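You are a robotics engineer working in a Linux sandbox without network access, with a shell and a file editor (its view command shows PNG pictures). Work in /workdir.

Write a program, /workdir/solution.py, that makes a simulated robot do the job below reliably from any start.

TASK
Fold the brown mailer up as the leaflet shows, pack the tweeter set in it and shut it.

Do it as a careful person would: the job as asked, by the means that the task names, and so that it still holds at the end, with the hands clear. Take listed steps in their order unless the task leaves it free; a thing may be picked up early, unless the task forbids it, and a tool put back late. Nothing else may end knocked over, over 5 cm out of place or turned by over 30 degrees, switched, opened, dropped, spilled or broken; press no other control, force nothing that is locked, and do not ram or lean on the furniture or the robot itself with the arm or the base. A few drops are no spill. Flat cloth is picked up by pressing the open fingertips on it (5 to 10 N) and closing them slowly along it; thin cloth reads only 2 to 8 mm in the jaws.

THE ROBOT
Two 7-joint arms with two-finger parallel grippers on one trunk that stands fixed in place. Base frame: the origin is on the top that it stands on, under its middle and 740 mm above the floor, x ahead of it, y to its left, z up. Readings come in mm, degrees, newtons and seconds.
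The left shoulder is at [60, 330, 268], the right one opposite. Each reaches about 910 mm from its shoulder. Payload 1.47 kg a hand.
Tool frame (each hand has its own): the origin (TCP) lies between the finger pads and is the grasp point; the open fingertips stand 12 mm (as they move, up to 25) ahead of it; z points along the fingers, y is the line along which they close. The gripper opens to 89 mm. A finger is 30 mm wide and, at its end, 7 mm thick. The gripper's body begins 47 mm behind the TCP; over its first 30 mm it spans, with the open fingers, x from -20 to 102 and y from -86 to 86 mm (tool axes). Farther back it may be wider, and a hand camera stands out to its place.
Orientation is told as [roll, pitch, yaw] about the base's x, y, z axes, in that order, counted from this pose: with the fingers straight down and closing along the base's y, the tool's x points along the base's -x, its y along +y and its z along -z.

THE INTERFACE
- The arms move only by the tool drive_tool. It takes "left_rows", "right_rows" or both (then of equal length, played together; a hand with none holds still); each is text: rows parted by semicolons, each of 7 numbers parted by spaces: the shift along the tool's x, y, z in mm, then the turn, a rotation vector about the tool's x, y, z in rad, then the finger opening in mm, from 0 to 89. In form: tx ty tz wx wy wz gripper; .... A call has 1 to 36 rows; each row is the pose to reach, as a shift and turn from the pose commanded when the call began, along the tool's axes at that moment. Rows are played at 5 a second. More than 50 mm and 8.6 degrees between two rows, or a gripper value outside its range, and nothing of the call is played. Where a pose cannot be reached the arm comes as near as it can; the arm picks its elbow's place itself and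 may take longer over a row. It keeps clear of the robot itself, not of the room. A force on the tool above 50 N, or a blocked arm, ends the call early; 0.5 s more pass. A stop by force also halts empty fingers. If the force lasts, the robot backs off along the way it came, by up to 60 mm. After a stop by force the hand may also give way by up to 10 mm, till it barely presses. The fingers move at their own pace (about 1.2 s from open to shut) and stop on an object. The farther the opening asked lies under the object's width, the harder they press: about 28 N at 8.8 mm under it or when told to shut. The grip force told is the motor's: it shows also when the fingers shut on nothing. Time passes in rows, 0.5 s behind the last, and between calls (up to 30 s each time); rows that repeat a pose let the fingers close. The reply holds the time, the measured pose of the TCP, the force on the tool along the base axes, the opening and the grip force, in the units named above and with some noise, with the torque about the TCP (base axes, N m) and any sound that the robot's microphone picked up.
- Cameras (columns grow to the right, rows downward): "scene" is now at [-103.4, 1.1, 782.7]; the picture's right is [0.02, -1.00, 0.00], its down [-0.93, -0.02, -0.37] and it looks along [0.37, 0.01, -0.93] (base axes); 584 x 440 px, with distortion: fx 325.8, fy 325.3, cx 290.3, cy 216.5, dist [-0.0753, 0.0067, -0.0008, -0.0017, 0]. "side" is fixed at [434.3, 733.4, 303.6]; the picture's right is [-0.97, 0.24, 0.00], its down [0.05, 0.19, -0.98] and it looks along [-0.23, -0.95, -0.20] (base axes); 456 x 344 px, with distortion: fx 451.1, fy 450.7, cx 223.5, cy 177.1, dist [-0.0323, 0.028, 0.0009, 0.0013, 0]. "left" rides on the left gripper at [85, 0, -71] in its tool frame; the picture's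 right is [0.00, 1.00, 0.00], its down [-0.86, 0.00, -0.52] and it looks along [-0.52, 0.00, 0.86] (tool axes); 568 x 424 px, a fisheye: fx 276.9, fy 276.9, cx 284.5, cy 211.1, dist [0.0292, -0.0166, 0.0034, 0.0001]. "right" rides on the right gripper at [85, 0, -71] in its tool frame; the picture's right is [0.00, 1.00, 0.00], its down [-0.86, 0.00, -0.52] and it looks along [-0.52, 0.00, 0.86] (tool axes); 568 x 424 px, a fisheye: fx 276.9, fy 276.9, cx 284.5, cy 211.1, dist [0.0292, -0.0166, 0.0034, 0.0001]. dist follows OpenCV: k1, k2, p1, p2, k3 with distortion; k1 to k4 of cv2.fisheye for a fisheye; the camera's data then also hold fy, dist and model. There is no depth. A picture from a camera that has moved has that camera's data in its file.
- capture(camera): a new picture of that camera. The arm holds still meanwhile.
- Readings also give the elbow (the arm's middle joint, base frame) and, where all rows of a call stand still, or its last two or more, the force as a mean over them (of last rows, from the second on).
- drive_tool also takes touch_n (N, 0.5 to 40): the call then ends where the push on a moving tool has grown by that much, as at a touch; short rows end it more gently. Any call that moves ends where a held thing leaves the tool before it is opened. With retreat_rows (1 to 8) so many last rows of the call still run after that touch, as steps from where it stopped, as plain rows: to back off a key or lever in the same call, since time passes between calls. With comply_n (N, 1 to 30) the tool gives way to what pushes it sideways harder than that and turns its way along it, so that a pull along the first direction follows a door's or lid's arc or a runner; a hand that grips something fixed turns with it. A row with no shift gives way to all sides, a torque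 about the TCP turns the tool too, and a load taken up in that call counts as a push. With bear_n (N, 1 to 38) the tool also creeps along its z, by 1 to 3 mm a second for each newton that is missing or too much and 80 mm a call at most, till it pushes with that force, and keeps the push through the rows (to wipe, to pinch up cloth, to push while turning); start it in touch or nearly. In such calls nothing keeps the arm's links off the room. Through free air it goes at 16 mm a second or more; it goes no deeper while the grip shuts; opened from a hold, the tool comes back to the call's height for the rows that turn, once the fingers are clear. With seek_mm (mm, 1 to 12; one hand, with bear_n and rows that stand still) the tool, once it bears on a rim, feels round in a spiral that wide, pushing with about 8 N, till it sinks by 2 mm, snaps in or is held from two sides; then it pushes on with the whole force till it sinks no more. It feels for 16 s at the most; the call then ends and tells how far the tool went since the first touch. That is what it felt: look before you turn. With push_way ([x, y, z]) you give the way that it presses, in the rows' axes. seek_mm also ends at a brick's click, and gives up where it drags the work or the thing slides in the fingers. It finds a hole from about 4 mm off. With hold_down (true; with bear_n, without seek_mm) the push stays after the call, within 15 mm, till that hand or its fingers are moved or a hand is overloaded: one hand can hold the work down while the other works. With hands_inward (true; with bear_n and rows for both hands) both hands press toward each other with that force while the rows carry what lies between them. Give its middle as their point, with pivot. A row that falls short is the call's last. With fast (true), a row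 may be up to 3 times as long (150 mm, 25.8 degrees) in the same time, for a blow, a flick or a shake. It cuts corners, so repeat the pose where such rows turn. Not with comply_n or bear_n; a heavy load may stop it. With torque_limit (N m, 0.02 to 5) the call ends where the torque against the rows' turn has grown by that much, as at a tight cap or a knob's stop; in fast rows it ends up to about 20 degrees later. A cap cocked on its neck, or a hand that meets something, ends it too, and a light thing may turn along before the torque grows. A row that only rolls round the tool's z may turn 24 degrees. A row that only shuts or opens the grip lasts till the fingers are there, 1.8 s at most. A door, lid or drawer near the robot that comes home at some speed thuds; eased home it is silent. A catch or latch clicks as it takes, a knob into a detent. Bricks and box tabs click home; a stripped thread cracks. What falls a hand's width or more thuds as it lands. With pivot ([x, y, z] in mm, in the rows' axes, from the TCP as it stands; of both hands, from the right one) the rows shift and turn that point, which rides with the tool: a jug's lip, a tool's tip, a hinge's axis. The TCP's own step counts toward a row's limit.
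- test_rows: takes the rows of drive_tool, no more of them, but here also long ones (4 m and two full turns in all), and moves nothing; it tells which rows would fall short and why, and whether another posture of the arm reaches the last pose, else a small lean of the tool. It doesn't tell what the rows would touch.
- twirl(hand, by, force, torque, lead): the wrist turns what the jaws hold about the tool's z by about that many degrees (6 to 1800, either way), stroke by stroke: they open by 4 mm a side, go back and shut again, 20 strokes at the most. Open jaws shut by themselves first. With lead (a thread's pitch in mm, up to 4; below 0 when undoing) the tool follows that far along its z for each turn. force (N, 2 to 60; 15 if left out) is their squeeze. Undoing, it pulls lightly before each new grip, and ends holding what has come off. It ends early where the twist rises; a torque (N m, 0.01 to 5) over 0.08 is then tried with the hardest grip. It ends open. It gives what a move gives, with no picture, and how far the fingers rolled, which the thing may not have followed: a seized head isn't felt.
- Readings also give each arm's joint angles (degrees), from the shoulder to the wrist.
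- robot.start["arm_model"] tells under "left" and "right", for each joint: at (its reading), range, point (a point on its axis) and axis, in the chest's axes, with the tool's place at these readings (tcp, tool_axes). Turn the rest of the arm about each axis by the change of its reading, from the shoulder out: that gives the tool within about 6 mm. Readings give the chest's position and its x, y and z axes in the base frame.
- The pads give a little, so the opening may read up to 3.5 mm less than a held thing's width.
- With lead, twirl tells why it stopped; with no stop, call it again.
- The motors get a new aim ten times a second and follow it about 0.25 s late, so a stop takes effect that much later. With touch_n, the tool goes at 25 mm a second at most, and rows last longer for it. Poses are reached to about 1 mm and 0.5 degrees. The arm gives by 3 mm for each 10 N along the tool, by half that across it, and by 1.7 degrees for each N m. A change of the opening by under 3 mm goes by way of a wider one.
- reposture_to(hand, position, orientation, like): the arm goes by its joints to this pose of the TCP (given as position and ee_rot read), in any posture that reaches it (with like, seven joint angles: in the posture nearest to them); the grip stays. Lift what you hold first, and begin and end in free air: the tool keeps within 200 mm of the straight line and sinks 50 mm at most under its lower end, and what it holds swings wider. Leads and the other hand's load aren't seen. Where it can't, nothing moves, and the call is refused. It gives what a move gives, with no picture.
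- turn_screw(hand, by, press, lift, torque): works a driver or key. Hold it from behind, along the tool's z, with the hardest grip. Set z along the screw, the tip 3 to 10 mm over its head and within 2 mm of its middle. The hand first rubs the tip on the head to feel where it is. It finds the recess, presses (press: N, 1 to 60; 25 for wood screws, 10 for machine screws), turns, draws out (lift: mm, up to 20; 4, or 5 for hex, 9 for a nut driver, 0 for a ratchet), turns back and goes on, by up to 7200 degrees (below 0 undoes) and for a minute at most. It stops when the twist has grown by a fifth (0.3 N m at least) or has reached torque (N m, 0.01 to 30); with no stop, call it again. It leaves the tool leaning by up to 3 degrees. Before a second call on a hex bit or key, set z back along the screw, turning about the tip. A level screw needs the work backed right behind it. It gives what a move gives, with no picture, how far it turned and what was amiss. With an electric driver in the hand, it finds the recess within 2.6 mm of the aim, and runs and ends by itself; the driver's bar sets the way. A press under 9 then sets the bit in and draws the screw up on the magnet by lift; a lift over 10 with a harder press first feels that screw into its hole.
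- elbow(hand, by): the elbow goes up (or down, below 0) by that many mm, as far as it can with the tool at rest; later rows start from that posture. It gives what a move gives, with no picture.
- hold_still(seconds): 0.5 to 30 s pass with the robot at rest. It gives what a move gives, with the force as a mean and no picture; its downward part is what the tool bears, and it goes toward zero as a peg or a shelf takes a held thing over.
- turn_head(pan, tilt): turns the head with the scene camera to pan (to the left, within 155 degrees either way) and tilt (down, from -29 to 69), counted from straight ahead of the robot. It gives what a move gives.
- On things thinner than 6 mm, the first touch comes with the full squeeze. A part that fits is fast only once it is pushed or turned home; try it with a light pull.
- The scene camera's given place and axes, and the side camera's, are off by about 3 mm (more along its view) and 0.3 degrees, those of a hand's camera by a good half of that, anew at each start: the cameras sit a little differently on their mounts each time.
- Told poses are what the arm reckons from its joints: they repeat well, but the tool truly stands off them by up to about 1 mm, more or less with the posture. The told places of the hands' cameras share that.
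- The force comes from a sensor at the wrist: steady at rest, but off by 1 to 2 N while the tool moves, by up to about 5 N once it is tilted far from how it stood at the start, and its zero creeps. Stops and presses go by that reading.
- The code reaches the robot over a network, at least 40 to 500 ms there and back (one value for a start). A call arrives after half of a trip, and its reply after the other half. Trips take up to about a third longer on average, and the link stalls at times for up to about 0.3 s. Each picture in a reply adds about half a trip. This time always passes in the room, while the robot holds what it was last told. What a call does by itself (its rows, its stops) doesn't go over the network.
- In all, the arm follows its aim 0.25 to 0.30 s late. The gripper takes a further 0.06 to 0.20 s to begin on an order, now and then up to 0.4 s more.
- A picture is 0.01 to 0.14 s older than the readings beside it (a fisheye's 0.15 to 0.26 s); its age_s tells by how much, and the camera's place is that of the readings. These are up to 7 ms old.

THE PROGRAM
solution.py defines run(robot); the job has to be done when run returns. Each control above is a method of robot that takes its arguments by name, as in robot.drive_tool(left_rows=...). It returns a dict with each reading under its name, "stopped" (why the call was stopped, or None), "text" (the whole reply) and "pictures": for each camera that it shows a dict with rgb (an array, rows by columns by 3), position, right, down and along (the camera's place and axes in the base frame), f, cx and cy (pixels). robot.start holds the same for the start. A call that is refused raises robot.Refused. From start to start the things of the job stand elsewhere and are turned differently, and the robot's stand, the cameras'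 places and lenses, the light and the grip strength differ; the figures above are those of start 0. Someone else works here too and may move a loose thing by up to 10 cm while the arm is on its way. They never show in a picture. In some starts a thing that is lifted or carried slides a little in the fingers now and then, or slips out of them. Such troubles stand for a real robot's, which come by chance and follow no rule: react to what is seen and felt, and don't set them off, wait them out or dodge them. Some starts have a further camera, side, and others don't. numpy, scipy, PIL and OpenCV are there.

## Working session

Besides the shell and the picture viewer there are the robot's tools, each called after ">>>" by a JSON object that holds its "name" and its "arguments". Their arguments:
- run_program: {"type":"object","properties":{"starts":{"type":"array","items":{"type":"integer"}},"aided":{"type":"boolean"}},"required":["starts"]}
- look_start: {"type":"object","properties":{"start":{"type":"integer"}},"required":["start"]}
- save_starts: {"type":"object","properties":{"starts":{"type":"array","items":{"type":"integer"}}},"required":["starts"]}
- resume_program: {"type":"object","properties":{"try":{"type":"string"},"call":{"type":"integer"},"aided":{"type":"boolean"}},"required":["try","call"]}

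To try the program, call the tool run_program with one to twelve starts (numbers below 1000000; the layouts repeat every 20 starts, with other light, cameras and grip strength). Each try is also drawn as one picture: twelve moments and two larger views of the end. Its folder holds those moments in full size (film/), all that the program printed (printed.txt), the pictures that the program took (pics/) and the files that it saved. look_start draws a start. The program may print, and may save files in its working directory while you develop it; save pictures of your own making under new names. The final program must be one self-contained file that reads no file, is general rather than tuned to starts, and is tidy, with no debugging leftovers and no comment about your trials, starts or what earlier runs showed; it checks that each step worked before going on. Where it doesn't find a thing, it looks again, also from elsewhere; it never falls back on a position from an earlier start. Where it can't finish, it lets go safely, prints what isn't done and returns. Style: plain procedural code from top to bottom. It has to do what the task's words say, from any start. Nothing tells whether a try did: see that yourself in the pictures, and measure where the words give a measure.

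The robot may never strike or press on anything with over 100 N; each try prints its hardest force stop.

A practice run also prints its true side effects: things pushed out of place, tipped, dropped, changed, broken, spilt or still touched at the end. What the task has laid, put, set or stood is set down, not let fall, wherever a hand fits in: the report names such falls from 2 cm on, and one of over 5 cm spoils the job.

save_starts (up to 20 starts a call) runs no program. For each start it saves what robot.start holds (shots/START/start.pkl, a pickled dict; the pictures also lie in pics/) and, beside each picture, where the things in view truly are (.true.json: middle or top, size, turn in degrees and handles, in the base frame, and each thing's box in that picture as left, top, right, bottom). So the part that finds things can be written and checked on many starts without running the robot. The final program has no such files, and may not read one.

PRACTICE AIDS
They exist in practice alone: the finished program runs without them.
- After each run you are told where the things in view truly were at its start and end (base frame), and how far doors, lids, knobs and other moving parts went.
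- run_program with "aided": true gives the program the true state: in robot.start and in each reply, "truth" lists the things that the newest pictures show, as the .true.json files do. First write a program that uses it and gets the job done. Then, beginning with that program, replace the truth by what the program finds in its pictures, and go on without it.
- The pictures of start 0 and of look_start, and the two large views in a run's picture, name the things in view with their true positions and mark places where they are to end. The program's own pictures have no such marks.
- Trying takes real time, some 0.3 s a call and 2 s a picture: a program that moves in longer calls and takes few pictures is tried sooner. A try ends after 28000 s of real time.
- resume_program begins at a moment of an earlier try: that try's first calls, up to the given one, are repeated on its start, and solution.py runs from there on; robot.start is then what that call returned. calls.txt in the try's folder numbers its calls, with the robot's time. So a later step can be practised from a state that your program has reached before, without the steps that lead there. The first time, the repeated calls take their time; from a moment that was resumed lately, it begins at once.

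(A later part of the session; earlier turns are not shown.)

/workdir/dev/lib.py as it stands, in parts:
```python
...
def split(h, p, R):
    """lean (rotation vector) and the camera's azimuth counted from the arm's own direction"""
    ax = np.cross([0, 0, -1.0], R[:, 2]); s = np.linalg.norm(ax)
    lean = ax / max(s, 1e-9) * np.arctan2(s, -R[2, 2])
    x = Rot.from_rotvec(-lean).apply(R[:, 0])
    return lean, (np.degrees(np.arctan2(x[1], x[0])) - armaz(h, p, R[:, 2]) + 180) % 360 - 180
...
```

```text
truly, parts that move: brown mailer right front ear turns from 90 (shut) to 0 (open) degrees: -0 at the start, -54.6 to 149.5 on the way, 89.5 at the end; brown mailer front wall turns from 90 (shut) to 0 (open) degrees: 0 at the start, 0 to 153.5 on the way, 90 at the end; brown mailer left front ear turns from 90 (shut) to 0 (open) degrees: -0 at the start, -54.6 to 149 on the way, 89.5 at the end; brown mailer right outer wall turns from 90 (shut) to 0 (open) degrees: -0 at the start, -0 to 90.5 on the way, 89.5 at the end; brown mailer right wall top turns from 90 (shut) to 0 (open) degrees: 0 at the start, 0 to 98.3 on the way, 80.8 at the end; brown mailer right inner wall turns from 90 (shut) to 0 (open) degrees: 0 at the start, -0.6 to 109.7 on the way, 98.3 at the end; brown mailer left inner wall turns from 90 (shut) to 0 (open) degrees: 0 at the start, -0.7 to 110.3 on the way, 98.6 at the end; brown mailer left outer wall turns from 90 (shut) to 0 (open) degrees: -0 at the start, -0 to 90.5 on the way, 89.5 at the end
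The tweeter set is packed and the mailer is shut.

start 203: the program ran to its end; ended at 1855 s after 786 calls; force stops 2, the hardest at 50 N; side effects: none; picture: runs/069_start203/film.png
truly, at the start (base frame, mm): brown mailer middle [140.0, -47.0, 2.0], turned 106.0 degrees; tweeter set middle [186.0, 316.0, 19.0], turned -46.0 degrees; brown mailer inside top [136.0, -48.0, 3.0], turned 106.0 degrees; brown mailer left front ear middle [252.0, -139.0, 2.0], turned to -0.0 degrees (shut 90.0, open 0.0); brown mailer left inner wall middle [191.0, -223.0, 2.0], turned to 0.0 degrees (shut 90.0, open 0.0); brown mailer left wall top middle [183.0, -195.0, 2.0], turned to 0.0 degrees (shut 90.0, open 0.0); brown mailer left outer wall middle [175.0, -167.0, 2.0], turned to -0.0 degrees (shut 90.0, open 0.0); brown mailer left back ear middle [95.0, -184.0, 2.0], turned to 0.0 degrees (shut 90.0, open 0.0); brown mailer front wall middle [219.0, -23.0, 2.0], turned to 0.0 degrees (shut 90.0, open 0.0)
truly, at the end (base frame, mm): brown mailer middle [286.0, -44.0, 2.0], turned -92.0 degrees; tweeter set middle [285.0, -43.0, 22.0], turned -92.0 degrees; brown mailer inside top [290.0, -44.0, 3.0], turned -92.0 degrees; brown mailer right wall top middle [282.0, -139.0, 55.0], turned to 81.0 degrees (shut 90.0, open 0.0); brown mailer right outer wall middle [281.0, -142.0, 28.0], turned to 89.5 degrees (shut 90.0, open 0.0); brown mailer right lid wing middle [286.0, -130.0, 33.0], turned to 93.8 degrees (shut 90.0, open 0.0); brown mailer right inner wall middle [282.0, -135.0, 30.0], turned to 98.1 degrees (shut 90.0, open 0.0); brown mailer right front ear middle [250.0, -138.0, 27.0], turned to 89.5 degrees (shut 90.0, open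 0.0); brown mailer left wall top middle [289.0, 51.0, 55.0], turned to 79.9 degrees (shut 90.0, open 0.0); brown mailer lid middle [290.0, -44.0, 52.0], turned to 95.9 degrees (shut 90.0, open 0.0); brown mailer left outer wall middle [290.0, 55.0, 28.0], turned to 89.5 degrees (shut 90.0, open 0.0); brown mailer left inner wall middle [289.0, 47.0, 30.0], turned to 99.2 degrees (shut 90.0, open 0.0); brown mailer left back ear middle [323.0, 50.0, 28.0], turned to 89.5 degrees (shut 90.0, open 0.0); brown mailer left front ear middle [258.0, 52.0, 27.0], turned to 89.5 degrees (shut 90.0, open 0.0); brown mailer left lid wing middle [293.0, 42.0, 33.0], turned to 92.0 degrees (shut 90.0, open 0.0); brown mailer back wall middle [344.0, -46.0, 28.0], turned to 86.4 degrees (shut 90.0, open 0.0)
truly, parts that move: brown mailer left front ear turns from 90 (shut) to 0 (open) degrees: -0 at the start, -53.8 to 148.7 on the way, 89.5 at the end; brown mailer left inner wall turns from 90 (shut) to 0 (open) degrees: 0 at the start, -0.6 to 110 on the way, 99.2 at the end; brown mailer left wall top turns from 90 (shut) to 0 (open) degrees: 0 at the start, -0.6 to 98.2 on the way, 79.9 at the end; brown mailer left outer wall turns from 90 (shut) to 0 (open) degrees: -0 at the start, -0.1 to 90.5 on the way, 89.5 at the end; brown mailer left back ear turns from 90 (shut) to 0 (open) degrees: 0 at the start, -25.1 to 153.1 on the way, 89.5 at the end; brown mailer front wall turns from 90 (shut) to 0 (open) degrees: 0 at the start, 0 to 153.2 on the way, 90.2 at the end; brown mailer left lid wing turns from 90 (shut) to 0 (open) degrees: 0 at the start, 0 to 161.9 on the way, 92 at the end; brown mailer back wall turns from 90 (shut) to 0 (open) degrees: -0 at the start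, -0 to 146.8 on the way, 86.4 at the end
The tweeter set is packed and the mailer is shut.

start 204: the program ran to its end; ended at 1789 s after 679 calls; force stops 0; side effects: none; picture: runs/069_start204/film.png
truly, at the start (base frame, mm): brown mailer middle [279.0, -168.0, 2.0], turned 80.0 degrees; tweeter set middle [155.0, 154.0, 19.0], turned 138.0 degrees; brown mailer inside top [275.0, -168.0, 3.0], turned 80.0 degrees; brown mailer left front ear middle [338.0, -301.0, 2.0], turned to -0.0 degrees (shut 90.0, open 0.0); brown mailer right front ear middle [381.0, -65.0, 2.0], turned to -0.0 degrees (shut 90.0, open 0.0); brown mailer left inner wall middle [246.0, -349.0, 2.0], turned to 0.0 degrees (shut 90.0, open 0.0); brown mailer left wall top middle [251.0, -321.0, 2.0], turned to 0.0 degrees (shut 90.0, open 0.0); brown mailer front wall middle [361.0, -183.0, 2.0], turned to 0.0 degrees (shut 90.0, open 0.0); brown mailer left outer wall middle [257.0, -291.0, 2.0], turned to -0.0 degrees (shut 90.0, open 0.0); brown mailer right inner wall middle [312.0, 13.0, 2.0], turned to 0.0 degrees (shut 90.0, open 0.0); brown mailer right wall top middle [307.0, -16.0, 2.0], turned to 0.0 degrees (shut 90.0, open 0.0); brown mailer right outer wall middle [302.0, -45.0, 2.0], turned to -0.0 degrees (shut 90.0, open 0.0); brown mailer left back ear middle [177.0, -271.0, 2.0], turned to 0.0 degrees (shut 90.0, open 0.0); brown mailer right back ear middle [220.0, -36.0, 2.0], turned to 0.0 degrees (shut 90.0, open 0.0); brown mailer back wall middle [197.0, -153.0, 2.0], turned to -0.0 degrees (shut 90.0, open 0.0)
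truly, at the end (base frame, mm): brown mailer middle [272.0, -44.0, 2.0], turned -91.0 degrees; tweeter set middle [270.0, -44.0, 22.0], turned 89.0 degrees; brown mailer inside top [276.0, -44.0, 3.0], turned -91.0 degrees; brown mailer right wall top middle [270.0, -139.0, 55.0], turned to 80.3 degrees (shut 90.0, open 0.0); brown mailer right outer wall middle [270.0, -142.0, 28.0], turned to 89.5 degrees (shut 90.0, open 0.0); brown mailer right back ear middle [303.0, -139.0, 28.0], turned to 89.5 degrees (shut 90.0, open 0.0); brown mailer right inner wall middle [270.0, -135.0, 30.0], turned to 98.9 degrees (shut 90.0, open 0.0); brown mailer right lid wing middle [273.0, -128.0, 33.0], turned to 98.2 degrees (shut 90.0, open 0.0); brown mailer right front ear middle [239.0, -138.0, 27.0], turned to 89.5 degrees (shut 90.0, open 0.0); brown mailer left wall top middle [273.0, 52.0, 55.0], turned to 81.2 degrees (shut 90.0, open 0.0); brown mailer lid middle [275.0, -44.0, 52.0], turned to 94.6 degrees (shut 90.0, open 0.0); brown mailer left outer wall middle [273.0, 55.0, 28.0], turned to 89.5 degrees (shut 90.0, open 0.0); brown mailer left back ear middle [306.0, 51.0, 28.0], turned to 89.5 degrees (shut 90.0, open 0.0); brown mailer left inner wall middle [273.0, 48.0, 30.0], turned to 97.9 degrees (shut 90.0, open 0.0); brown mailer left lid wing middle [276.0, 42.0, 33.0], turned to 93.1 degrees (shut 90.0, open 0.0); brown mailer back wall middle [329.0, -45.0, 28.0], turned to 87.8 degrees (shut 90.0, open 0.0)
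truly, parts that move: brown mailer left front ear turns from 90 (shut) to 0 (open) degrees: -0 at the start, -51.8 to 146.9 on the way, 89.5 at the end; brown mailer right front ear turns from 90 (shut) to 0 (open) degrees: -0 at the start, -51.8 to 147.5 on the way, 89.5 at the end; brown mailer left inner wall turns from 90 (shut) to 0 (open) degrees: 0 at the start, -0.2 to 101.1 on the way, 97.9 at the end; brown mailer left wall top turns from 90 (shut) to 0 (open) degrees: 0 at the start, -0.5 to 98.3 on the way, 81.2 at the end; brown mailer front wall turns from 90 (shut) to 0 (open) degrees: 0 at the start, 0 to 152.6 on the way, 90.4 at the end; brown mailer left outer wall turns from 90 (shut) to 0 (open) degrees: -0 at the start, -0 to 90.5 on the way, 89.5 at the end; brown mailer right inner wall turns from 90 (shut) to 0 (open) degrees: 0 at the start, -1 to 110.2 on the way, 98.9 at the end; brown mailer right wall top turns from 90 (shut) to 0 (open) degrees: 0 at the start, 0 to 98.2 on the way, 80.3 at the end
The tweeter set is packed and the mailer is shut.

start 206: the program ran to its end; ended at 1521 s after 675 calls; force stops 0; side effects: none; picture: runs/069_start206/film.png
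truly, at the start (base frame, mm): brown mailer middle [216.0, -187.0, 2.0], turned 79.0 degrees; tweeter set middle [219.0, 189.0, 19.0], turned -170.0 degrees; brown mailer inside top [212.0, -187.0, 3.0], turned 79.0 degrees; brown mailer right front ear middle [320.0, -86.0, 2.0], turned to -0.0 degrees (shut 90.0, open 0.0); brown mailer left front ear middle [273.0, -321.0, 2.0], turned to -0.0 degrees (shut 90.0, open 0.0); brown mailer right inner wall middle [253.0, -7.0, 2.0], turned to 0.0 degrees (shut 90.0, open 0.0); brown mailer right wall top middle [247.0, -35.0, 2.0], turned to 0.0 degrees (shut 90.0, open 0.0); brown mailer right outer wall middle [241.0, -65.0, 2.0], turned to -0.0 degrees (shut 90.0, open 0.0); brown mailer front wall middle [298.0, -204.0, 2.0], turned to 0.0 degrees (shut 90.0, open 0.0); brown mailer left inner wall middle [180.0, -368.0, 2.0], turned to 0.0 degrees (shut 90.0, open 0.0); brown mailer left wall top middle [186.0, -339.0, 2.0], turned to 0.0 degrees (shut 90.0, open 0.0); brown mailer left outer wall middle [192.0, -310.0, 2.0], turned to -0.0 degrees (shut 90.0, open 0.0)
truly, at the end (base frame, mm): brown mailer middle [276.0, -48.0, 2.0], turned -91.0 degrees; tweeter set middle [275.0, -47.0, 22.0], turned 89.0 degrees; brown mailer inside top [280.0, -48.0, 3.0], turned -91.0 degrees; brown mailer right wall top middle [275.0, -143.0, 55.0], turned to 80.3 degrees (shut 90.0, open 0.0); brown mailer right outer wall middle [275.0, -146.0, 28.0], turned to 89.5 degrees (shut 90.0, open 0.0); brown mailer right back ear middle [308.0, -144.0, 28.0], turned to 89.5 degrees (shut 90.0, open 0.0); brown mailer right lid wing middle [279.0, -134.0, 33.0], turned to 91.9 degrees (shut 90.0, open 0.0); brown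 mailer right inner wall middle [275.0, -139.0, 30.0], turned to 98.8 degrees (shut 90.0, open 0.0); brown mailer right front ear middle [243.0, -143.0, 27.0], turned to 89.5 degrees (shut 90.0, open 0.0); brown mailer left wall top middle [278.0, 47.0, 55.0], turned to 79.8 degrees (shut 90.0, open 0.0); brown mailer lid middle [281.0, -48.0, 52.0], turned to 95.5 degrees (shut 90.0, open 0.0); brown mailer left outer wall middle [278.0, 51.0, 28.0], turned to 89.5 degrees (shut 90.0, open 0.0); brown mailer back wall middle [334.0, -49.0, 28.0], turned to 86.9 degrees (shut 90.0, open 0.0); brown mailer left back ear middle [311.0, 47.0, 28.0], turned to 89.5 degrees (shut 90.0, open 0.0); brown mailer left inner wall middle [278.0, 43.0, 30.0], turned to 99.3 degrees (shut 90.0, open 0.0); brown mailer left lid wing middle [282.0, 37.0, 33.0], turned to 94.4 degrees (shut 90.0, open 0.0)
truly, parts that move: brown mailer right front ear turns from 90 (shut) to 0 (open) degrees: -0 at the start, -50.8 to 148.5 on the way, 89.5 at the end; brown mailer left front ear turns from 90 (shut) to 0 (open) degrees: -0 at the start, -50.8 to 149.1 on the way, 89.5 at the end; brown mailer right inner wall turns from 90 (shut) to 0 (open) degrees: 0 at the start, -0.3 to 110.4 on the way, 98.8 at the end; brown mailer right wall top turns from 90 (shut) to 0 (open) degrees: 0 at the start, 0 to 98.3 on the way, 80.3 at the end; brown mailer right outer wall turns from 90 (shut) to 0 (open) degrees: -0 at the start, -0.1 to 90.5 on the way, 89.5 at the end; brown mailer front wall turns from 90 (shut) to 0 (open) degrees: 0 at the start, 0 to 152.4 on the way, 90.2 at the end; brown mailer left inner wall turns from 90 (shut) to 0 (open) degrees: 0 at the start, -0.3 to 109.7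 on the way, 99.3 at the end; brown mailer left wall top turns from 90 (shut) to 0 (open) degrees: 0 at the start, -0.6 to 98.3 on the way, 79.8 at the end
The tweeter set is packed and the mailer is shut.

start 208: the program ran to its end; ended at 1575 s after 704 calls; force stops 0; side effects: none; picture: runs/069_start208/film.png
truly, at the start (base frame, mm): brown mailer middle [182.0, -96.0, 2.0], turned 61.0 degrees; tweeter set middle [261.0, 292.0, 19.0], turned -55.0 degrees; brown mailer inside top [179.0, -94.0, 3.0], turned 61.0 degrees; brown mailer front wall middle [255.0, -135.0, 2.0], turned to 0.0 degrees (shut 90.0, open 0.0); brown mailer right front ear middle [311.0, -30.0, 2.0], turned to -0.0 degrees (shut 90.0, open 0.0); brown mailer right inner wall middle [271.0, 66.0, 2.0], turned to 0.0 degrees (shut 90.0, open 0.0); brown mailer right wall top middle [257.0, 40.0, 2.0], turned to 0.0 degrees (shut 90.0, open 0.0); brown mailer left front ear middle [197.0, -240.0, 2.0], turned to -0.0 degrees (shut 90.0, open 0.0); brown mailer right outer wall middle [242.0, 14.0, 2.0], turned to -0.0 degrees (shut 90.0, open 0.0); brown mailer right back ear middle [168.0, 48.0, 2.0], turned to 0.0 degrees (shut 90.0, open 0.0); brown mailer left outer wall middle [122.0, -205.0, 2.0], turned to -0.0 degrees (shut 90.0, open 0.0); brown mailer right lid wing middle [88.0, 77.0, 2.0], turned to 0.0 degrees (shut 90.0, open 0.0); brown mailer left wall top middle [108.0, -232.0, 2.0], turned to 0.0 degrees (shut 90.0, open 0.0)
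truly, at the end (base frame, mm): brown mailer middle [279.0, -41.0, 2.0], turned -92.0 degrees; tweeter set middle [277.0, -40.0, 22.0], turned -91.0 degrees; brown mailer inside top [283.0, -41.0, 3.0], turned -92.0 degrees; brown mailer right wall top middle [276.0, -137.0, 55.0], turned to 80.9 degrees (shut 90.0, open 0.0); brown mailer right outer wall middle [276.0, -140.0, 28.0], turned to 89.5 degrees (shut 90.0, open 0.0); brown mailer right back ear middle [309.0, -137.0, 28.0], turned to 89.5 degrees (shut 90.0, open 0.0); brown mailer right inner wall middle [277.0, -133.0, 30.0], turned to 98.2 degrees (shut 90.0, open 0.0); brown mailer right lid wing middle [280.0, -127.0, 33.0], turned to 95.4 degrees (shut 90.0, open 0.0); brown mailer right front ear middle [245.0, -136.0, 27.0], turned to 89.5 degrees (shut 90.0, open 0.0); brown mailer left wall top middle [282.0, 54.0, 55.0], turned to 80.1 degrees (shut 90.0, open 0.0); brown mailer lid middle [283.0, -41.0, 52.0], turned to 94.9 degrees (shut 90.0, open 0.0); brown mailer left outer wall middle [282.0, 57.0, 28.0], turned to 89.5 degrees (shut 90.0, open 0.0); brown mailer left back ear middle [315.0, 53.0, 28.0], turned to 89.5 degrees (shut 90.0, open 0.0); brown mailer left inner wall middle [282.0, 50.0, 30.0], turned to 99.0 degrees (shut 90.0, open 0.0); brown mailer left lid wing middle [285.0, 44.0, 33.0], turned to 93.3 degrees (shut 90.0, open 0.0); brown mailer left front ear middle [250.0, 55.0, 27.0], turned to 89.5 degrees (shut 90.0, open 0.0)
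truly, parts that move: brown mailer front wall turns from 90 (shut) to 0 (open) degrees: 0 at the start, 0 to 153 on the way, 90.3 at the end; brown mailer right front ear turns from 90 (shut) to 0 (open) degrees: -0 at the start, -52.8 to 150.3 on the way, 89.5 at the end; brown mailer right inner wall turns from 90 (shut) to 0 (open) degrees: 0 at the start, -1.2 to 110.5 on the way, 98.2 at the end; brown mailer right wall top turns from 90 (shut) to 0 (open) degrees: 0 at the start, 0 to 98.3 on the way, 80.9 at the end; brown mailer left front ear turns from 90 (shut) to 0 (open) degrees: -0 at the start, -52.8 to 147.2 on the way, 89.5 at the end; brown mailer right outer wall turns from 90 (shut) to 0 (open) degrees: -0 at the start, -0 to 90.5 on the way, 89.5 at the end; brown mailer right back ear turns from 90 (shut) to 0 (open) degrees: 0 at the start, -28.6 to 150.6 on the way, 89.5 at the end; brown mailer left outer wall turns from 90 (shut) to 0 (open) degrees: -0 at the start, -0 to 90.5 on the way, 89.5 at the end
packing the tweeter set: the fingers missed the tweeter set; trying again
The tweeter set is packed and the mailer is shut.

start 209: the program ran to its end; ended at 1811 s after 823 calls; force stops 0; side effects: none; picture: runs/069_start209/film.png
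truly, at the start (base frame, mm): brown mailer middle [218.0, -128.0, 2.0], turned 109.0 degrees; tweeter set middle [257.0, 106.0, 19.0], turned 138.0 degrees; brown mailer inside top [214.0, -130.0, 3.0], turned 109.0 degrees; brown mailer right front ear middle [256.0, 11.0, 2.0], turned to -0.0 degrees (shut 90.0, open 0.0); brown mailer front wall middle [296.0, -101.0, 2.0], turned to 0.0 degrees (shut 90.0, open 0.0); brown mailer right outer wall middle [177.0, -10.0, 2.0], turned to -0.0 degrees (shut 90.0, open 0.0); brown mailer right wall top middle [167.0, 18.0, 2.0], turned to 0.0 degrees (shut 90.0, open 0.0); brown mailer left front ear middle [334.0, -215.0, 2.0], turned to -0.0 degrees (shut 90.0, open 0.0); brown mailer left inner wall middle [278.0, -303.0, 2.0], turned to 0.0 degrees (shut 90.0, open 0.0); brown mailer right inner wall middle [158.0, 46.0, 2.0], turned to 0.0 degrees (shut 90.0, open 0.0); brown mailer left wall top middle [268.0, -275.0, 2.0], turned to 0.0 degrees (shut 90.0, open 0.0); brown mailer left outer wall middle [259.0, -247.0, 2.0], turned to -0.0 degrees (shut 90.0, open 0.0); brown mailer left back ear middle [180.0, -268.0, 2.0], turned to 0.0 degrees (shut 90.0, open 0.0); brown mailer right back ear middle [102.0, -42.0, 2.0], turned to 0.0 degrees (shut 90.0, open 0.0); brown mailer back wall middle [139.0, -156.0, 2.0], turned to -0.0 degrees (shut 90.0, open 0.0)
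truly, at the end (base frame, mm): brown mailer middle [273.0, -51.0, 2.0], turned -91.0 degrees; tweeter set middle [272.0, -50.0, 22.0], turned 89.0 degrees; brown mailer inside top [277.0, -51.0, 3.0], turned -91.0 degrees; brown mailer right wall top middle [272.0, -147.0, 55.0], turned to 80.4 degrees (shut 90.0, open 0.0); brown mailer right outer wall middle [272.0, -150.0, 28.0], turned to 89.5 degrees (shut 90.0, open 0.0); brown mailer right back ear middle [304.0, -147.0, 27.0], turned to 89.5 degrees (shut 90.0, open 0.0); brown mailer right lid wing middle [274.0, -137.0, 34.0], turned to 94.8 degrees (shut 90.0, open 0.0); brown mailer right inner wall middle [272.0, -143.0, 30.0], turned to 98.7 degrees (shut 90.0, open 0.0); brown mailer right front ear middle [240.0, -146.0, 27.0], turned to 89.5 degrees (shut 90.0, open 0.0); brown mailer lid middle [276.0, -51.0, 53.0], turned to 93.4 degrees (shut 90.0, open 0.0); brown mailer left wall top middle [274.0, 44.0, 55.0], turned to 80.0 degrees (shut 90.0, open 0.0); brown mailer back wall middle [330.0, -52.0, 28.0], turned to 88.3 degrees (shut 90.0, open 0.0); brown mailer left outer wall middle [274.0, 47.0, 28.0], turned to 89.5 degrees (shut 90.0, open 0.0); brown mailer left back ear middle [306.0, 43.0, 27.0], turned to 89.5 degrees (shut 90.0, open 0.0); brown mailer left inner wall middle [274.0, 40.0, 30.0], turned to 99.1 degrees (shut 90.0, open 0.0); brown mailer left lid wing middle [276.0, 33.0, 34.0], turned to 96.4 degrees (shut 90.0, open 0.0)
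truly, parts that move: brown mailer right front ear turns from 90 (shut) to 0 (open) degrees: -0 at the start, -53.5 to 149.5 on the way, 89.5 at the end; brown mailer front wall turns from 90 (shut) to 0 (open) degrees: 0 at the start, 0 to 153.2 on the way, 90.4 at the end; brown mailer right outer wall turns from 90 (shut) to 0 (open) degrees: -0 at the start, -0 to 90.5 on the way, 89.5 at the end; brown mailer right wall top turns from 90 (shut) to 0 (open) degrees: 0 at the start, 0 to 98 on the way, 80.4 at the end; brown mailer left front ear turns from 90 (shut) to 0 (open) degrees: -0 at the start, -53.5 to 150.4 on the way, 89.5 at the end; brown mailer left inner wall turns from 90 (shut) to 0 (open) degrees: 0 at the start, -1 to 110.1 on the way, 99.1 at the end; brown mailer right inner wall turns from 90 (shut) to 0 (open) degrees: 0 at the start, -0.6 to 109.6 on the way, 98.7 at the end; brown mailer left wall top turns from 90 (shut) to 0 (open) degrees: 0 at the start, -0.5 to 98.3 on the way, 80 at the end
rolling a side wall: the fingers found no edge to push on; trying again
The tweeter set is packed and the mailer is shut.

start 210: the program ran to its end; ended at 1698 s after 693 calls; force stops 1, the hardest at 50 N; side effects: none; picture: runs/069_start210/film.png
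truly, at the start (base frame, mm): brown mailer middle [244.0, -150.0, 2.0], turned 95.0 degrees; tweeter set middle [102.0, 132.0, 19.0], turned 167.0 degrees; brown mailer inside top [240.0, -151.0, 3.0], turned 95.0 degrees; brown mailer right front ear middle [315.0, -24.0, 2.0], turned to -0.0 degrees (shut 90.0, open 0.0); brown mailer front wall middle [327.0, -143.0, 2.0], turned to -0.0 degrees (shut 90.0, open 0.0); brown mailer left inner wall middle [261.0, -334.0, 2.0], turned to 0.0 degrees (shut 90.0, open 0.0); brown mailer left front ear middle [337.0, -262.0, 2.0], turned to -0.0 degrees (shut 90.0, open 0.0); brown mailer left wall top middle [258.0, -305.0, 2.0], turned to 0.0 degrees (shut 90.0, open 0.0); brown mailer right outer wall middle [233.0, -26.0, 2.0], turned to -0.0 degrees (shut 90.0, open 0.0); brown mailer right wall top middle [230.0, 4.0, 2.0], turned to 0.0 degrees (shut 90.0, open 0.0); brown mailer right inner wall middle [227.0, 33.0, 2.0], turned to 0.0 degrees (shut 90.0, open 0.0); brown mailer left outer wall middle [256.0, -275.0, 2.0], turned to -0.0 degrees (shut 90.0, open 0.0); brown mailer right back ear middle [152.0, -39.0, 2.0], turned to 0.0 degrees (shut 90.0, open 0.0); brown mailer left back ear middle [174.0, -277.0, 2.0], turned to 0.0 degrees (shut 90.0, open 0.0); brown mailer back wall middle [161.0, -158.0, 2.0], turned to -0.0 degrees (shut 90.0, open 0.0)
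truly, at the end (base frame, mm): brown mailer middle [277.0, -47.0, 2.0], turned -91.0 degrees; tweeter set middle [273.0, -47.0, 22.0], turned -92.0 degrees; brown mailer inside top [281.0, -47.0, 3.0], turned -91.0 degrees; brown mailer right wall top middle [275.0, -142.0, 55.0], turned to 80.1 degrees (shut 90.0, open 0.0); brown mailer right outer wall middle [275.0, -145.0, 28.0], turned to 89.5 degrees (shut 90.0, open 0.0); brown mailer right back ear middle [308.0, -143.0, 28.0], turned to 89.5 degrees (shut 90.0, open 0.0); brown mailer right inner wall middle [275.0, -138.0, 30.0], turned to 99.0 degrees (shut 90.0, open 0.0); brown mailer right lid wing middle [279.0, -131.0, 33.0], turned to 98.9 degrees (shut 90.0, open 0.0); brown mailer right front ear middle [243.0, -141.0, 27.0], turned to 89.5 degrees (shut 90.0, open 0.0); brown mailer left wall top middle [279.0, 48.0, 55.0], turned to 80.4 degrees (shut 90.0, open 0.0); brown mailer lid middle [281.0, -47.0, 52.0], turned to 95.2 degrees (shut 90.0, open 0.0); brown mailer left outer wall middle [280.0, 52.0, 28.0], turned to 89.5 degrees (shut 90.0, open 0.0); brown mailer left back ear middle [312.0, 47.0, 28.0], turned to 89.5 degrees (shut 90.0, open 0.0); brown mailer left inner wall middle [279.0, 45.0, 30.0], turned to 98.8 degrees (shut 90.0, open 0.0); brown mailer back wall middle [335.0, -48.0, 28.0], turned to 87.2 degrees (shut 90.0, open 0.0); brown mailer left lid wing middle [283.0, 38.0, 33.0], turned to 94.7 degrees (shut 90.0, open 0.0)
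truly, parts that move: brown mailer right front ear turns from 90 (shut) to 0 (open) degrees: -0 at the start, -51 to 148.2 on the way, 89.5 at the end; brown mailer front wall turns from 90 (shut) to 0 (open) degrees: -0 at the start, -0 to 152.4 on the way, 90.3 at the end; brown mailer left inner wall turns from 90 (shut) to 0 (open) degrees: 0 at the start, -0.4 to 110 on the way, 98.8 at the end; brown mailer left front ear turns from 90 (shut) to 0 (open) degrees: -0 at the start, -51 to 148.8 on the way, 89.5 at the end; brown mailer left wall top turns from 90 (shut) to 0 (open) degrees: 0 at the start, -0.6 to 98.3 on the way, 80.4 at the end; brown mailer right outer wall turns from 90 (shut) to 0 (open) degrees: -0 at the start, -0.1 to 90.5 on the way, 89.5 at the end; brown mailer right wall top turns from 90 (shut) to 0 (open) degrees: 0 at the start, 0 to 98.1 on the way, 80.1 at the end; brown mailer right inner wall turns from 90 (shut) to 0 (open) degrees: 0 at the start, -0.5 to 110 on the way, 99 at the end
The tweeter set is packed and the mailer is shut.

start 211: the program ran to its end; ended at 1745 s after 692 calls; force stops 0; side effects: none; picture: runs/069_start211/film.png
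truly, at the start (base frame, mm): brown mailer middle [211.0, -103.0, 2.0], turned 53.0 degrees; tweeter set middle [241.0, 297.0, 19.0], turned 5.0 degrees; brown mailer inside top [208.0, -101.0, 3.0], turned 53.0 degrees; brown mailer right inner wall middle [321.0, 44.0, 2.0], turned to 0.0 degrees (shut 90.0, open 0.0); brown mailer right wall top middle [303.0, 21.0, 2.0], turned to 0.0 degrees (shut 90.0, open 0.0); brown mailer right outer wall middle [286.0, -3.0, 2.0], turned to -0.0 degrees (shut 90.0, open 0.0); brown mailer right front ear middle [348.0, -56.0, 2.0], turned to -0.0 degrees (shut 90.0, open 0.0); brown mailer front wall middle [277.0, -153.0, 2.0], turned to 0.0 degrees (shut 90.0, open 0.0); brown mailer right back ear middle [217.0, 42.0, 2.0], turned to 0.0 degrees (shut 90.0, open 0.0); brown mailer right lid wing middle [141.0, 81.0, 2.0], turned to 0.0 degrees (shut 90.0, open 0.0); brown mailer left front ear middle [205.0, -248.0, 2.0], turned to -0.0 degrees (shut 90.0, open 0.0); brown mailer back wall middle [144.0, -53.0, 2.0], turned to -0.0 degrees (shut 90.0, open 0.0)
truly, at the end (base frame, mm): brown mailer middle [274.0, -199.0, 54.0], turned -29.0 degrees; tweeter set middle [247.0, 147.0, 19.0], turned -89.0 degrees; brown mailer inside top [275.0, -196.0, 51.0], turned -29.0 degrees; brown mailer front wall middle [276.0, -195.0, 116.0], turned to 90.6 degrees (shut 90.0, open 0.0); brown mailer right front ear middle [362.0, -235.0, 92.0], turned to 89.5 degrees (shut 90.0, open 0.0); brown mailer right inner wall middle [366.0, -221.0, 64.0], turned to 98.5 degrees (shut 90.0, open 0.0); brown mailer right outer wall middle [372.0, -225.0, 63.0], turned to 89.5 degrees (shut 90.0, open 0.0); brown mailer right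 wall top middle [381.0, -202.0, 73.0], turned to 80.6 degrees (shut 90.0, open 0.0); brown mailer left front ear middle [197.0, -141.0, 92.0], turned to 89.5 degrees (shut 90.0, open 0.0); brown mailer right back ear middle [375.0, -212.0, 31.0], turned to 89.6 degrees (shut 90.0, open 0.0); brown mailer left inner wall middle [207.0, -131.0, 64.0], turned to 98.6 degrees (shut 90.0, open 0.0); brown mailer left outer wall middle [200.0, -129.0, 63.0], turned to 89.5 degrees (shut 90.0, open 0.0); brown mailer left wall top middle [215.0, -108.0, 73.0], turned to 80.5 degrees (shut 90.0, open 0.0); brown mailer back wall middle [296.0, -158.0, 8.0], turned to 83.4 degrees (shut 90.0, open 0.0); brown mailer left back ear middle [210.0, -118.0, 31.0], turned to 89.6 degrees (shut 90.0, open 0.0); brown mailer right lid wing middle [416.0, -130.0, 27.0], turned to 80.9 degrees (shut 90.0, open 0.0)
truly, parts that move: brown mailer right inner wall turns from 90 (shut) to 0 (open) degrees: 0 at the start, -0.6 to 110.2 on the way, 98.5 at the end; brown mailer right wall top turns from 90 (shut) to 0 (open) degrees: 0 at the start, -0.1 to 98.3 on the way, 80.6 at the end; brown mailer right outer wall turns from 90 (shut) to 0 (open) degrees: -0 at the start, -0 to 90.5 on the way, 89.5 at the end; brown mailer right front ear turns from 90 (shut) to 0 (open) degrees: -0 at the start, -53.6 to 149 on the way, 89.5 at the end; brown mailer front wall turns from 90 (shut) to 0 (open) degrees: 0 at the start, 0 to 153.2 on the way, 90.6 at the end; brown mailer right back ear turns from 90 (shut) to 0 (open) degrees: 0 at the start, -27.9 to 151.9 on the way, 89.6 at the end; brown mailer right lid wing turns from 90 (shut) to 0 (open) degrees: 0 at the start, -9.7 to 161.6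 on the way, 80.9 at the end; brown mailer left front ear turns from 90 (shut) to 0 (open) degrees: -0 at the start, -53.6 to 146.7 on the way, 89.5 at the end
packing the tweeter set: the tweeter set caught on its way into the box; trying again
packing the tweeter set: the tweeter set caught on its way into the box; trying again
packing the tweeter set: the tweeter set caught on its way into the box; trying again
packing the tweeter set: the tweeter set caught on its way into the box; trying again
Not done: packing the tweeter set, and what follows it.

start 213: the program ran to its end; ended at 1658 s after 706 calls; force stops 0; side effects: none; picture: runs/069_start213/film.png
truly, at the start (base frame, mm): brown mailer middle [176.0, -135.0, 2.0], turned 76.0 degrees; tweeter set middle [132.0, 129.0, 19.0], turned 95.0 degrees; brown mailer inside top [172.0, -134.0, 3.0], turned 76.0 degrees; brown mailer right front ear middle [284.0, -39.0, 2.0], turned to -0.0 degrees (shut 90.0, open 0.0); brown mailer left front ear middle [227.0, -271.0, 2.0], turned to -0.0 degrees (shut 90.0, open 0.0); brown mailer right inner wall middle [221.0, 44.0, 2.0], turned to 0.0 degrees (shut 90.0, open 0.0); brown mailer right wall top middle [213.0, 15.0, 2.0], turned to 0.0 degrees (shut 90.0, open 0.0); brown mailer right outer wall middle [206.0, -14.0, 2.0], turned to -0.0 degrees (shut 90.0, open 0.0); brown mailer front wall middle [257.0, -155.0, 2.0], turned to 0.0 degrees (shut 90.0, open 0.0); brown mailer left inner wall middle [132.0, -314.0, 2.0], turned to 0.0 degrees (shut 90.0, open 0.0); brown mailer left wall top middle [139.0, -286.0, 2.0], turned to 0.0 degrees (shut 90.0, open 0.0); brown mailer left outer wall middle [146.0, -257.0, 2.0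], turned to -0.0 degrees (shut 90.0, open 0.0); brown mailer right back ear middle [126.0, 1.0, 2.0], turned to 0.0 degrees (shut 90.0, open 0.0)
truly, at the end (base frame, mm): brown mailer middle [279.0, -47.0, 2.0], turned -92.0 degrees; tweeter set middle [276.0, -45.0, 22.0], turned 89.0 degrees; brown mailer inside top [283.0, -47.0, 3.0], turned -92.0 degrees; brown mailer right wall top middle [276.0, -142.0, 55.0], turned to 80.4 degrees (shut 90.0, open 0.0); brown mailer right outer wall middle [276.0, -145.0, 28.0], turned to 89.5 degrees (shut 90.0, open 0.0); brown mailer right back ear middle [309.0, -143.0, 28.0], turned to 89.5 degrees (shut 90.0, open 0.0); brown mailer right lid wing middle [280.0, -133.0, 33.0], turned to 93.8 degrees (shut 90.0, open 0.0); brown mailer right inner wall middle [276.0, -138.0, 30.0], turned to 98.7 degrees (shut 90.0, open 0.0); brown mailer right front ear middle [245.0, -141.0, 27.0], turned to 89.5 degrees (shut 90.0, open 0.0); brown mailer left wall top middle [282.0, 48.0, 55.0], turned to 80.8 degrees (shut 90.0, open 0.0); brown mailer lid middle [283.0, -47.0, 52.0], turned to 95.0 degrees (shut 90.0, open 0.0); brown mailer left outer wall middle [282.0, 52.0, 28.0], turned to 89.5 degrees (shut 90.0, open 0.0); brown mailer left back ear middle [315.0, 47.0, 28.0], turned to 89.5 degrees (shut 90.0, open 0.0); brown mailer back wall middle [337.0, -48.0, 28.0], turned to 87.4 degrees (shut 90.0, open 0.0); brown mailer left inner wall middle [282.0, 45.0, 30.0], turned to 98.3 degrees (shut 90.0, open 0.0); brown mailer left lid wing middle [285.0, 39.0, 33.0], turned to 94.0 degrees (shut 90.0, open 0.0)
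truly, parts that move: brown mailer right front ear turns from 90 (shut) to 0 (open) degrees: -0 at the start, -54.1 to 150.5 on the way, 89.5 at the end; brown mailer left front ear turns from 90 (shut) to 0 (open) degrees: -0 at the start, -54.1 to 150.8 on the way, 89.5 at the end; brown mailer right inner wall turns from 90 (shut) to 0 (open) degrees: 0 at the start, -0.6 to 110.1 on the way, 98.7 at the end; brown mailer right wall top turns from 90 (shut) to 0 (open) degrees: 0 at the start, 0 to 98.1 on the way, 80.4 at the end; brown mailer right outer wall turns from 90 (shut) to 0 (open) degrees: -0 at the start, -0.4 to 90.5 on the way, 89.5 at the end; brown mailer front wall turns from 90 (shut) to 0 (open) degrees: 0 at the start, 0 to 153.3 on the way, 90.2 at the end; brown mailer left inner wall turns from 90 (shut) to 0 (open) degrees: 0 at the start, -0.2 to 109.4 on the way, 98.3 at the end; brown mailer left wall top turns from 90 (shut) to 0 (open) degrees: 0 at the start, -0.6 to 98.2 on the way, 80.8 at the end
The tweeter set is packed and the mailer is shut.

start 215: the program ran to its end; ended at 1764 s after 775 calls; force stops 4, the hardest at 50 N; side effects: none; picture: runs/069_start215/film.png
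truly, at the start (base frame, mm): brown mailer middle [35.0, 170.0, 2.0], turned -91.0 degrees; tweeter set middle [220.0, -44.0, 19.0], turned -104.0 degrees; brown mailer inside top [39.0, 170.0, 3.0], turned -91.0 degrees; leaflet middle [458.0, 247.0, 133.0], turned -80.0 degrees; tape dispenser middle [440.0, 680.0, 36.0], turned -75.0 degrees; brown mailer tuck flap middle [277.0, 166.0, 2.0], turned to -0.0 degrees (shut 90.0, open 0.0); brown mailer right lid wing middle [199.0, 61.0, 2.0], turned to 0.0 degrees (shut 90.0, open 0.0); brown mailer lid middle [199.0, 167.0, 2.0], turned to -0.0 degrees (shut 90.0, open 0.0); brown mailer left lid wing middle [202.0, 274.0, 2.0], turned to 0.0 degrees (shut 90.0, open 0.0); brown mailer right back ear middle [114.0, 49.0, 2.0], turned to 0.0 degrees (shut 90.0, open 0.0); brown mailer back wall middle [118.0, 169.0, 2.0], turned to -0.0 degrees (shut 90.0, open 0.0); brown mailer left back ear middle [119.0, 289.0, 2.0], turned to 0.0 degrees (shut 90.0, open 0.0)
truly, at the end (base frame, mm): brown mailer middle [231.0, -68.0, 2.0], turned -116.0 degrees; tweeter set middle [228.0, -70.0, 22.0], turned -116.0 degrees; leaflet middle [458.0, 247.0, 133.0], turned -80.0 degrees; brown mailer right wall top middle [189.0, -154.0, 55.0], turned to 80.7 degrees (shut 90.0, open 0.0); brown mailer right back ear middle [219.0, -169.0, 28.0], turned to 89.5 degrees (shut 90.0, open 0.0); duct tape middle [446.0, -278.0, 24.0], turned -88.0 degrees; brown mailer right lid wing middle [197.0, -147.0, 33.0], turned to 95.1 degrees (shut 90.0, open 0.0); brown mailer right outer wall middle [188.0, -157.0, 28.0], turned to 89.5 degrees (shut 90.0, open 0.0); brown mailer right inner wall middle [191.0, -151.0, 30.0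], turned to 98.4 degrees (shut 90.0, open 0.0); brown mailer back wall middle [283.0, -94.0, 28.0], turned to 86.9 degrees (shut 90.0, open 0.0); brown mailer lid middle [235.0, -70.0, 53.0], turned to 95.0 degrees (shut 90.0, open 0.0); brown mailer right front ear middle [161.0, -140.0, 27.0], turned to 89.5 degrees (shut 90.0, open 0.0); brown mailer left wall top middle [272.0, 17.0, 55.0], turned to 81.7 degrees (shut 90.0, open 0.0); brown mailer left front ear middle [244.0, 31.0, 27.0], turned to 89.5 degrees (shut 90.0, open 0.0); brown mailer tuck flap middle [184.0, -46.0, 28.0], turned to 84.0 degrees (shut 90.0, open 0.0); brown mailer left outer wall middle [274.0, 20.0, 28.0], turned to 89.5 degrees (shut 90.0, open 0.0)
truly, parts that move: brown mailer tuck flap turns from 90 (shut) to 0 (open) degrees: -0 at the start, -25.9 to 116.8 on the way, 84 at the end; brown mailer right lid wing turns from 90 (shut) to 0 (open) degrees: 0 at the start, -8.3 to 162.2 on the way, 95.1 at the end; brown mailer lid turns from 90 (shut) to 0 (open) degrees: -0 at the start, -51.2 to 95 on the way, 95 at the end; brown mailer left lid wing turns from 90 (shut) to 0 (open) degrees: 0 at the start, 0 to 164.5 on the way, 96.2 at the end; brown mailer right back ear turns from 90 (shut) to 0 (open) degrees: 0 at the start, -43.6 to 154.9 on the way, 89.5 at the end; brown mailer back wall turns from 90 (shut) to 0 (open) degrees: -0 at the start, -0.1 to 152 on the way, 86.9 at the end; brown mailer left back ear turns from 90 (shut) to 0 (open) degrees: 0 at the start, -43.6 to 154.8 on the way, 89.5 at the end; brown mailer left outer wall turns from 90 (shut) to 0 (open) degrees: -0 at the start, -0 to 90.5 on the way, 89.5 at the end
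The tweeter set is packed and the mailer is shut.
```

```bash
cd /workdir; ls runs/069_start211 runs/069_start211/film; ls runs/069_start211/pics | grep png | tail -32 | tr '\n' ' '; sed -n '560,600p' runs/069_start211/calls.txt | cut -c1-150
```

```text
runs/069_start211:
calls.txt
film
film.png
pics
printed.txt
solution.py

runs/069_start211/film:
00_0s.png
01_54s.png
02_104s.png
03_171s.png
04_274s.png
05_422s.png
06_583s.png
07_765s.png
08_956s.png
09_1180s.png
10_1458s.png
11_1745s.png
487_right.png 520_left.png 524_left.png 534_left.png 538_left.png 573_left.png 577_left.png 591_left.png 595_left.png 604_left.png 608_left.png 624_right.png 628_right.png 637_right.png 642_right.png 662_left.png 666_left.png 670_right.png 674_right.png 677_left.png 679_left.png 695_left.png 696_right.png 699_left.png 716_left.png 717_right.png 720_left.png 736_left.png 737_right.png 740_left.png 757_left.png 758_right.png 560 1403.5 s reposture_to
561 1406.3 s drive_tool
562 1406.8 s capture
563 1409.8 s drive_tool
564 1415.2 s reposture_to
565 1417.1 s drive_tool
566 1417.5 s capture
567 1421.8 s drive_tool
568 1424.5 s drive_tool
569 1431.9 s drive_tool
570 1437.9 s hold_still
571 1441.3 s drive_tool
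572 1445.2 s drive_tool
573 1450.2 s reposture_to
574 1453.6 s drive_tool
575 1454.0 s capture
576 1457.9 s drive_tool
577 1463.3 s reposture_to
578 1465.3 s drive_tool
579 1465.7 s capture
580 1470.0 s reposture_to
581 1472.9 s drive_tool
582 1475.3 s drive_tool
583 1477.6 s drive_tool
584 1482.7 s drive_tool
585 1489.7 s hold_still
586 1492.7 s drive_tool
587 1494.5 s drive_tool
588 1495.9 s drive_tool
589 1499.7 s drive_tool
590 1503.5 s drive_tool
591 1505.3 s drive_tool
592 1506.9 s drive_tool
593 1509.0 s drive_tool
594 1511.2 s drive_tool
595 1513.4 s drive_tool
596 1515.1 s reposture_to
597 1520.5 s reposture_to
598 1523.3 s drive_tool
599 1523.7 s capture
600 1526.7 s drive_tool
```

View /workdir/runs/069_start211/film.png

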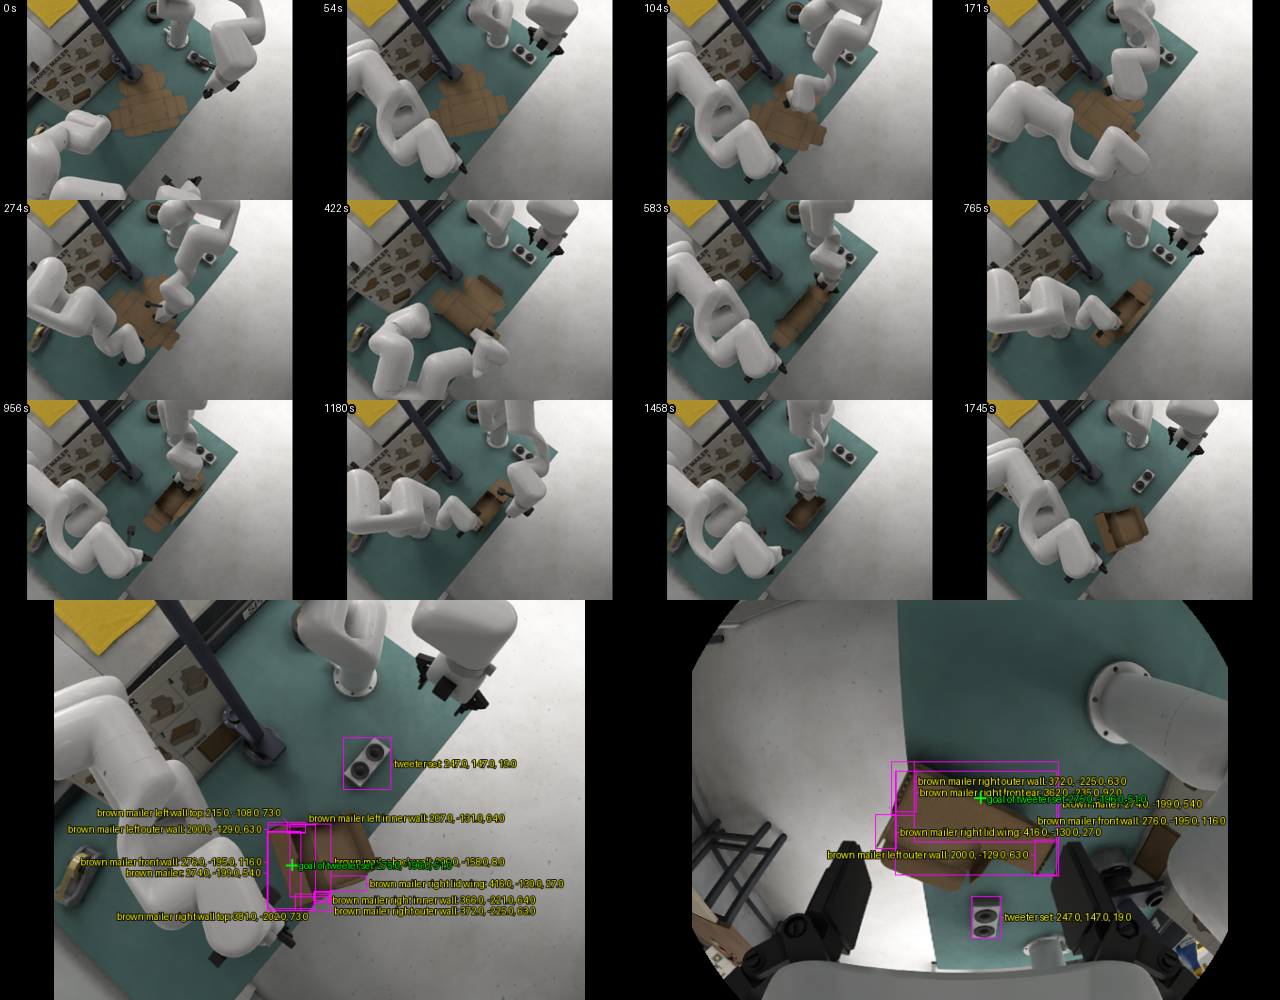

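```bash
cd /workdir; python3 - <<'E'
from PIL import Image, ImageDraw
ns="662_left 666_left 670_right 674_right 677_left 679_left 695_left 696_right 699_left 716_left 717_right 720_left".split()
W=Image.new('RGB',(4*426,3*318))
for i,n in enumerate(ns):
    im=Image.open('runs/069_start211/pics/%s.png'%n).resize((426,318)); ImageDraw.Draw(im).text((5,5),n,fill='yellow'); W.paste(im,(i%4*426,i//4*318))
W.save('v211.png')
E
sed -n '600,640p' runs/069_start211/calls.txt | tr '\n' ';'
```

```text
600 1526.7 s drive_tool;601 1532.3 s reposture_to;602 1534.0 s drive_tool;603 1534.4 s capture;604 1540.0 s reposture_to;605 1543.0 s drive_tool;606 1543.3 s capture;607 1546.3 s drive_tool;608 1551.8 s reposture_to;609 1553.6 s drive_tool;610 1554.0 s capture;611 1557.7 s drive_tool;612 1561.0 s drive_tool;613 1561.5 s capture;614 1563.7 s drive_tool;615 1564.2 s capture;616 1568.6 s drive_tool;617 1570.4 s drive_tool;618 1571.7 s drive_tool;619 1575.7 s drive_tool;620 1579.0 s drive_tool;621 1582.5 s drive_tool;622 1585.7 s drive_tool;623 1587.9 s drive_tool;624 1589.3 s drive_tool;625 1591.0 s drive_tool;626 1592.6 s drive_tool;627 1594.8 s drive_tool;628 1597.7 s drive_tool;629 1601.1 s reposture_to;630 1602.9 s drive_tool;631 1603.3 s capture;632 1604.0 s capture;633 1608.2 s reposture_to;634 1611.5 s drive_tool;635 1611.9 s capture;636 1616.3 s drive_tool;637 1618.1 s drive_tool;638 1619.5 s drive_tool;639 1621.1 s drive_tool;640 1624.5 s drive_tool;
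```

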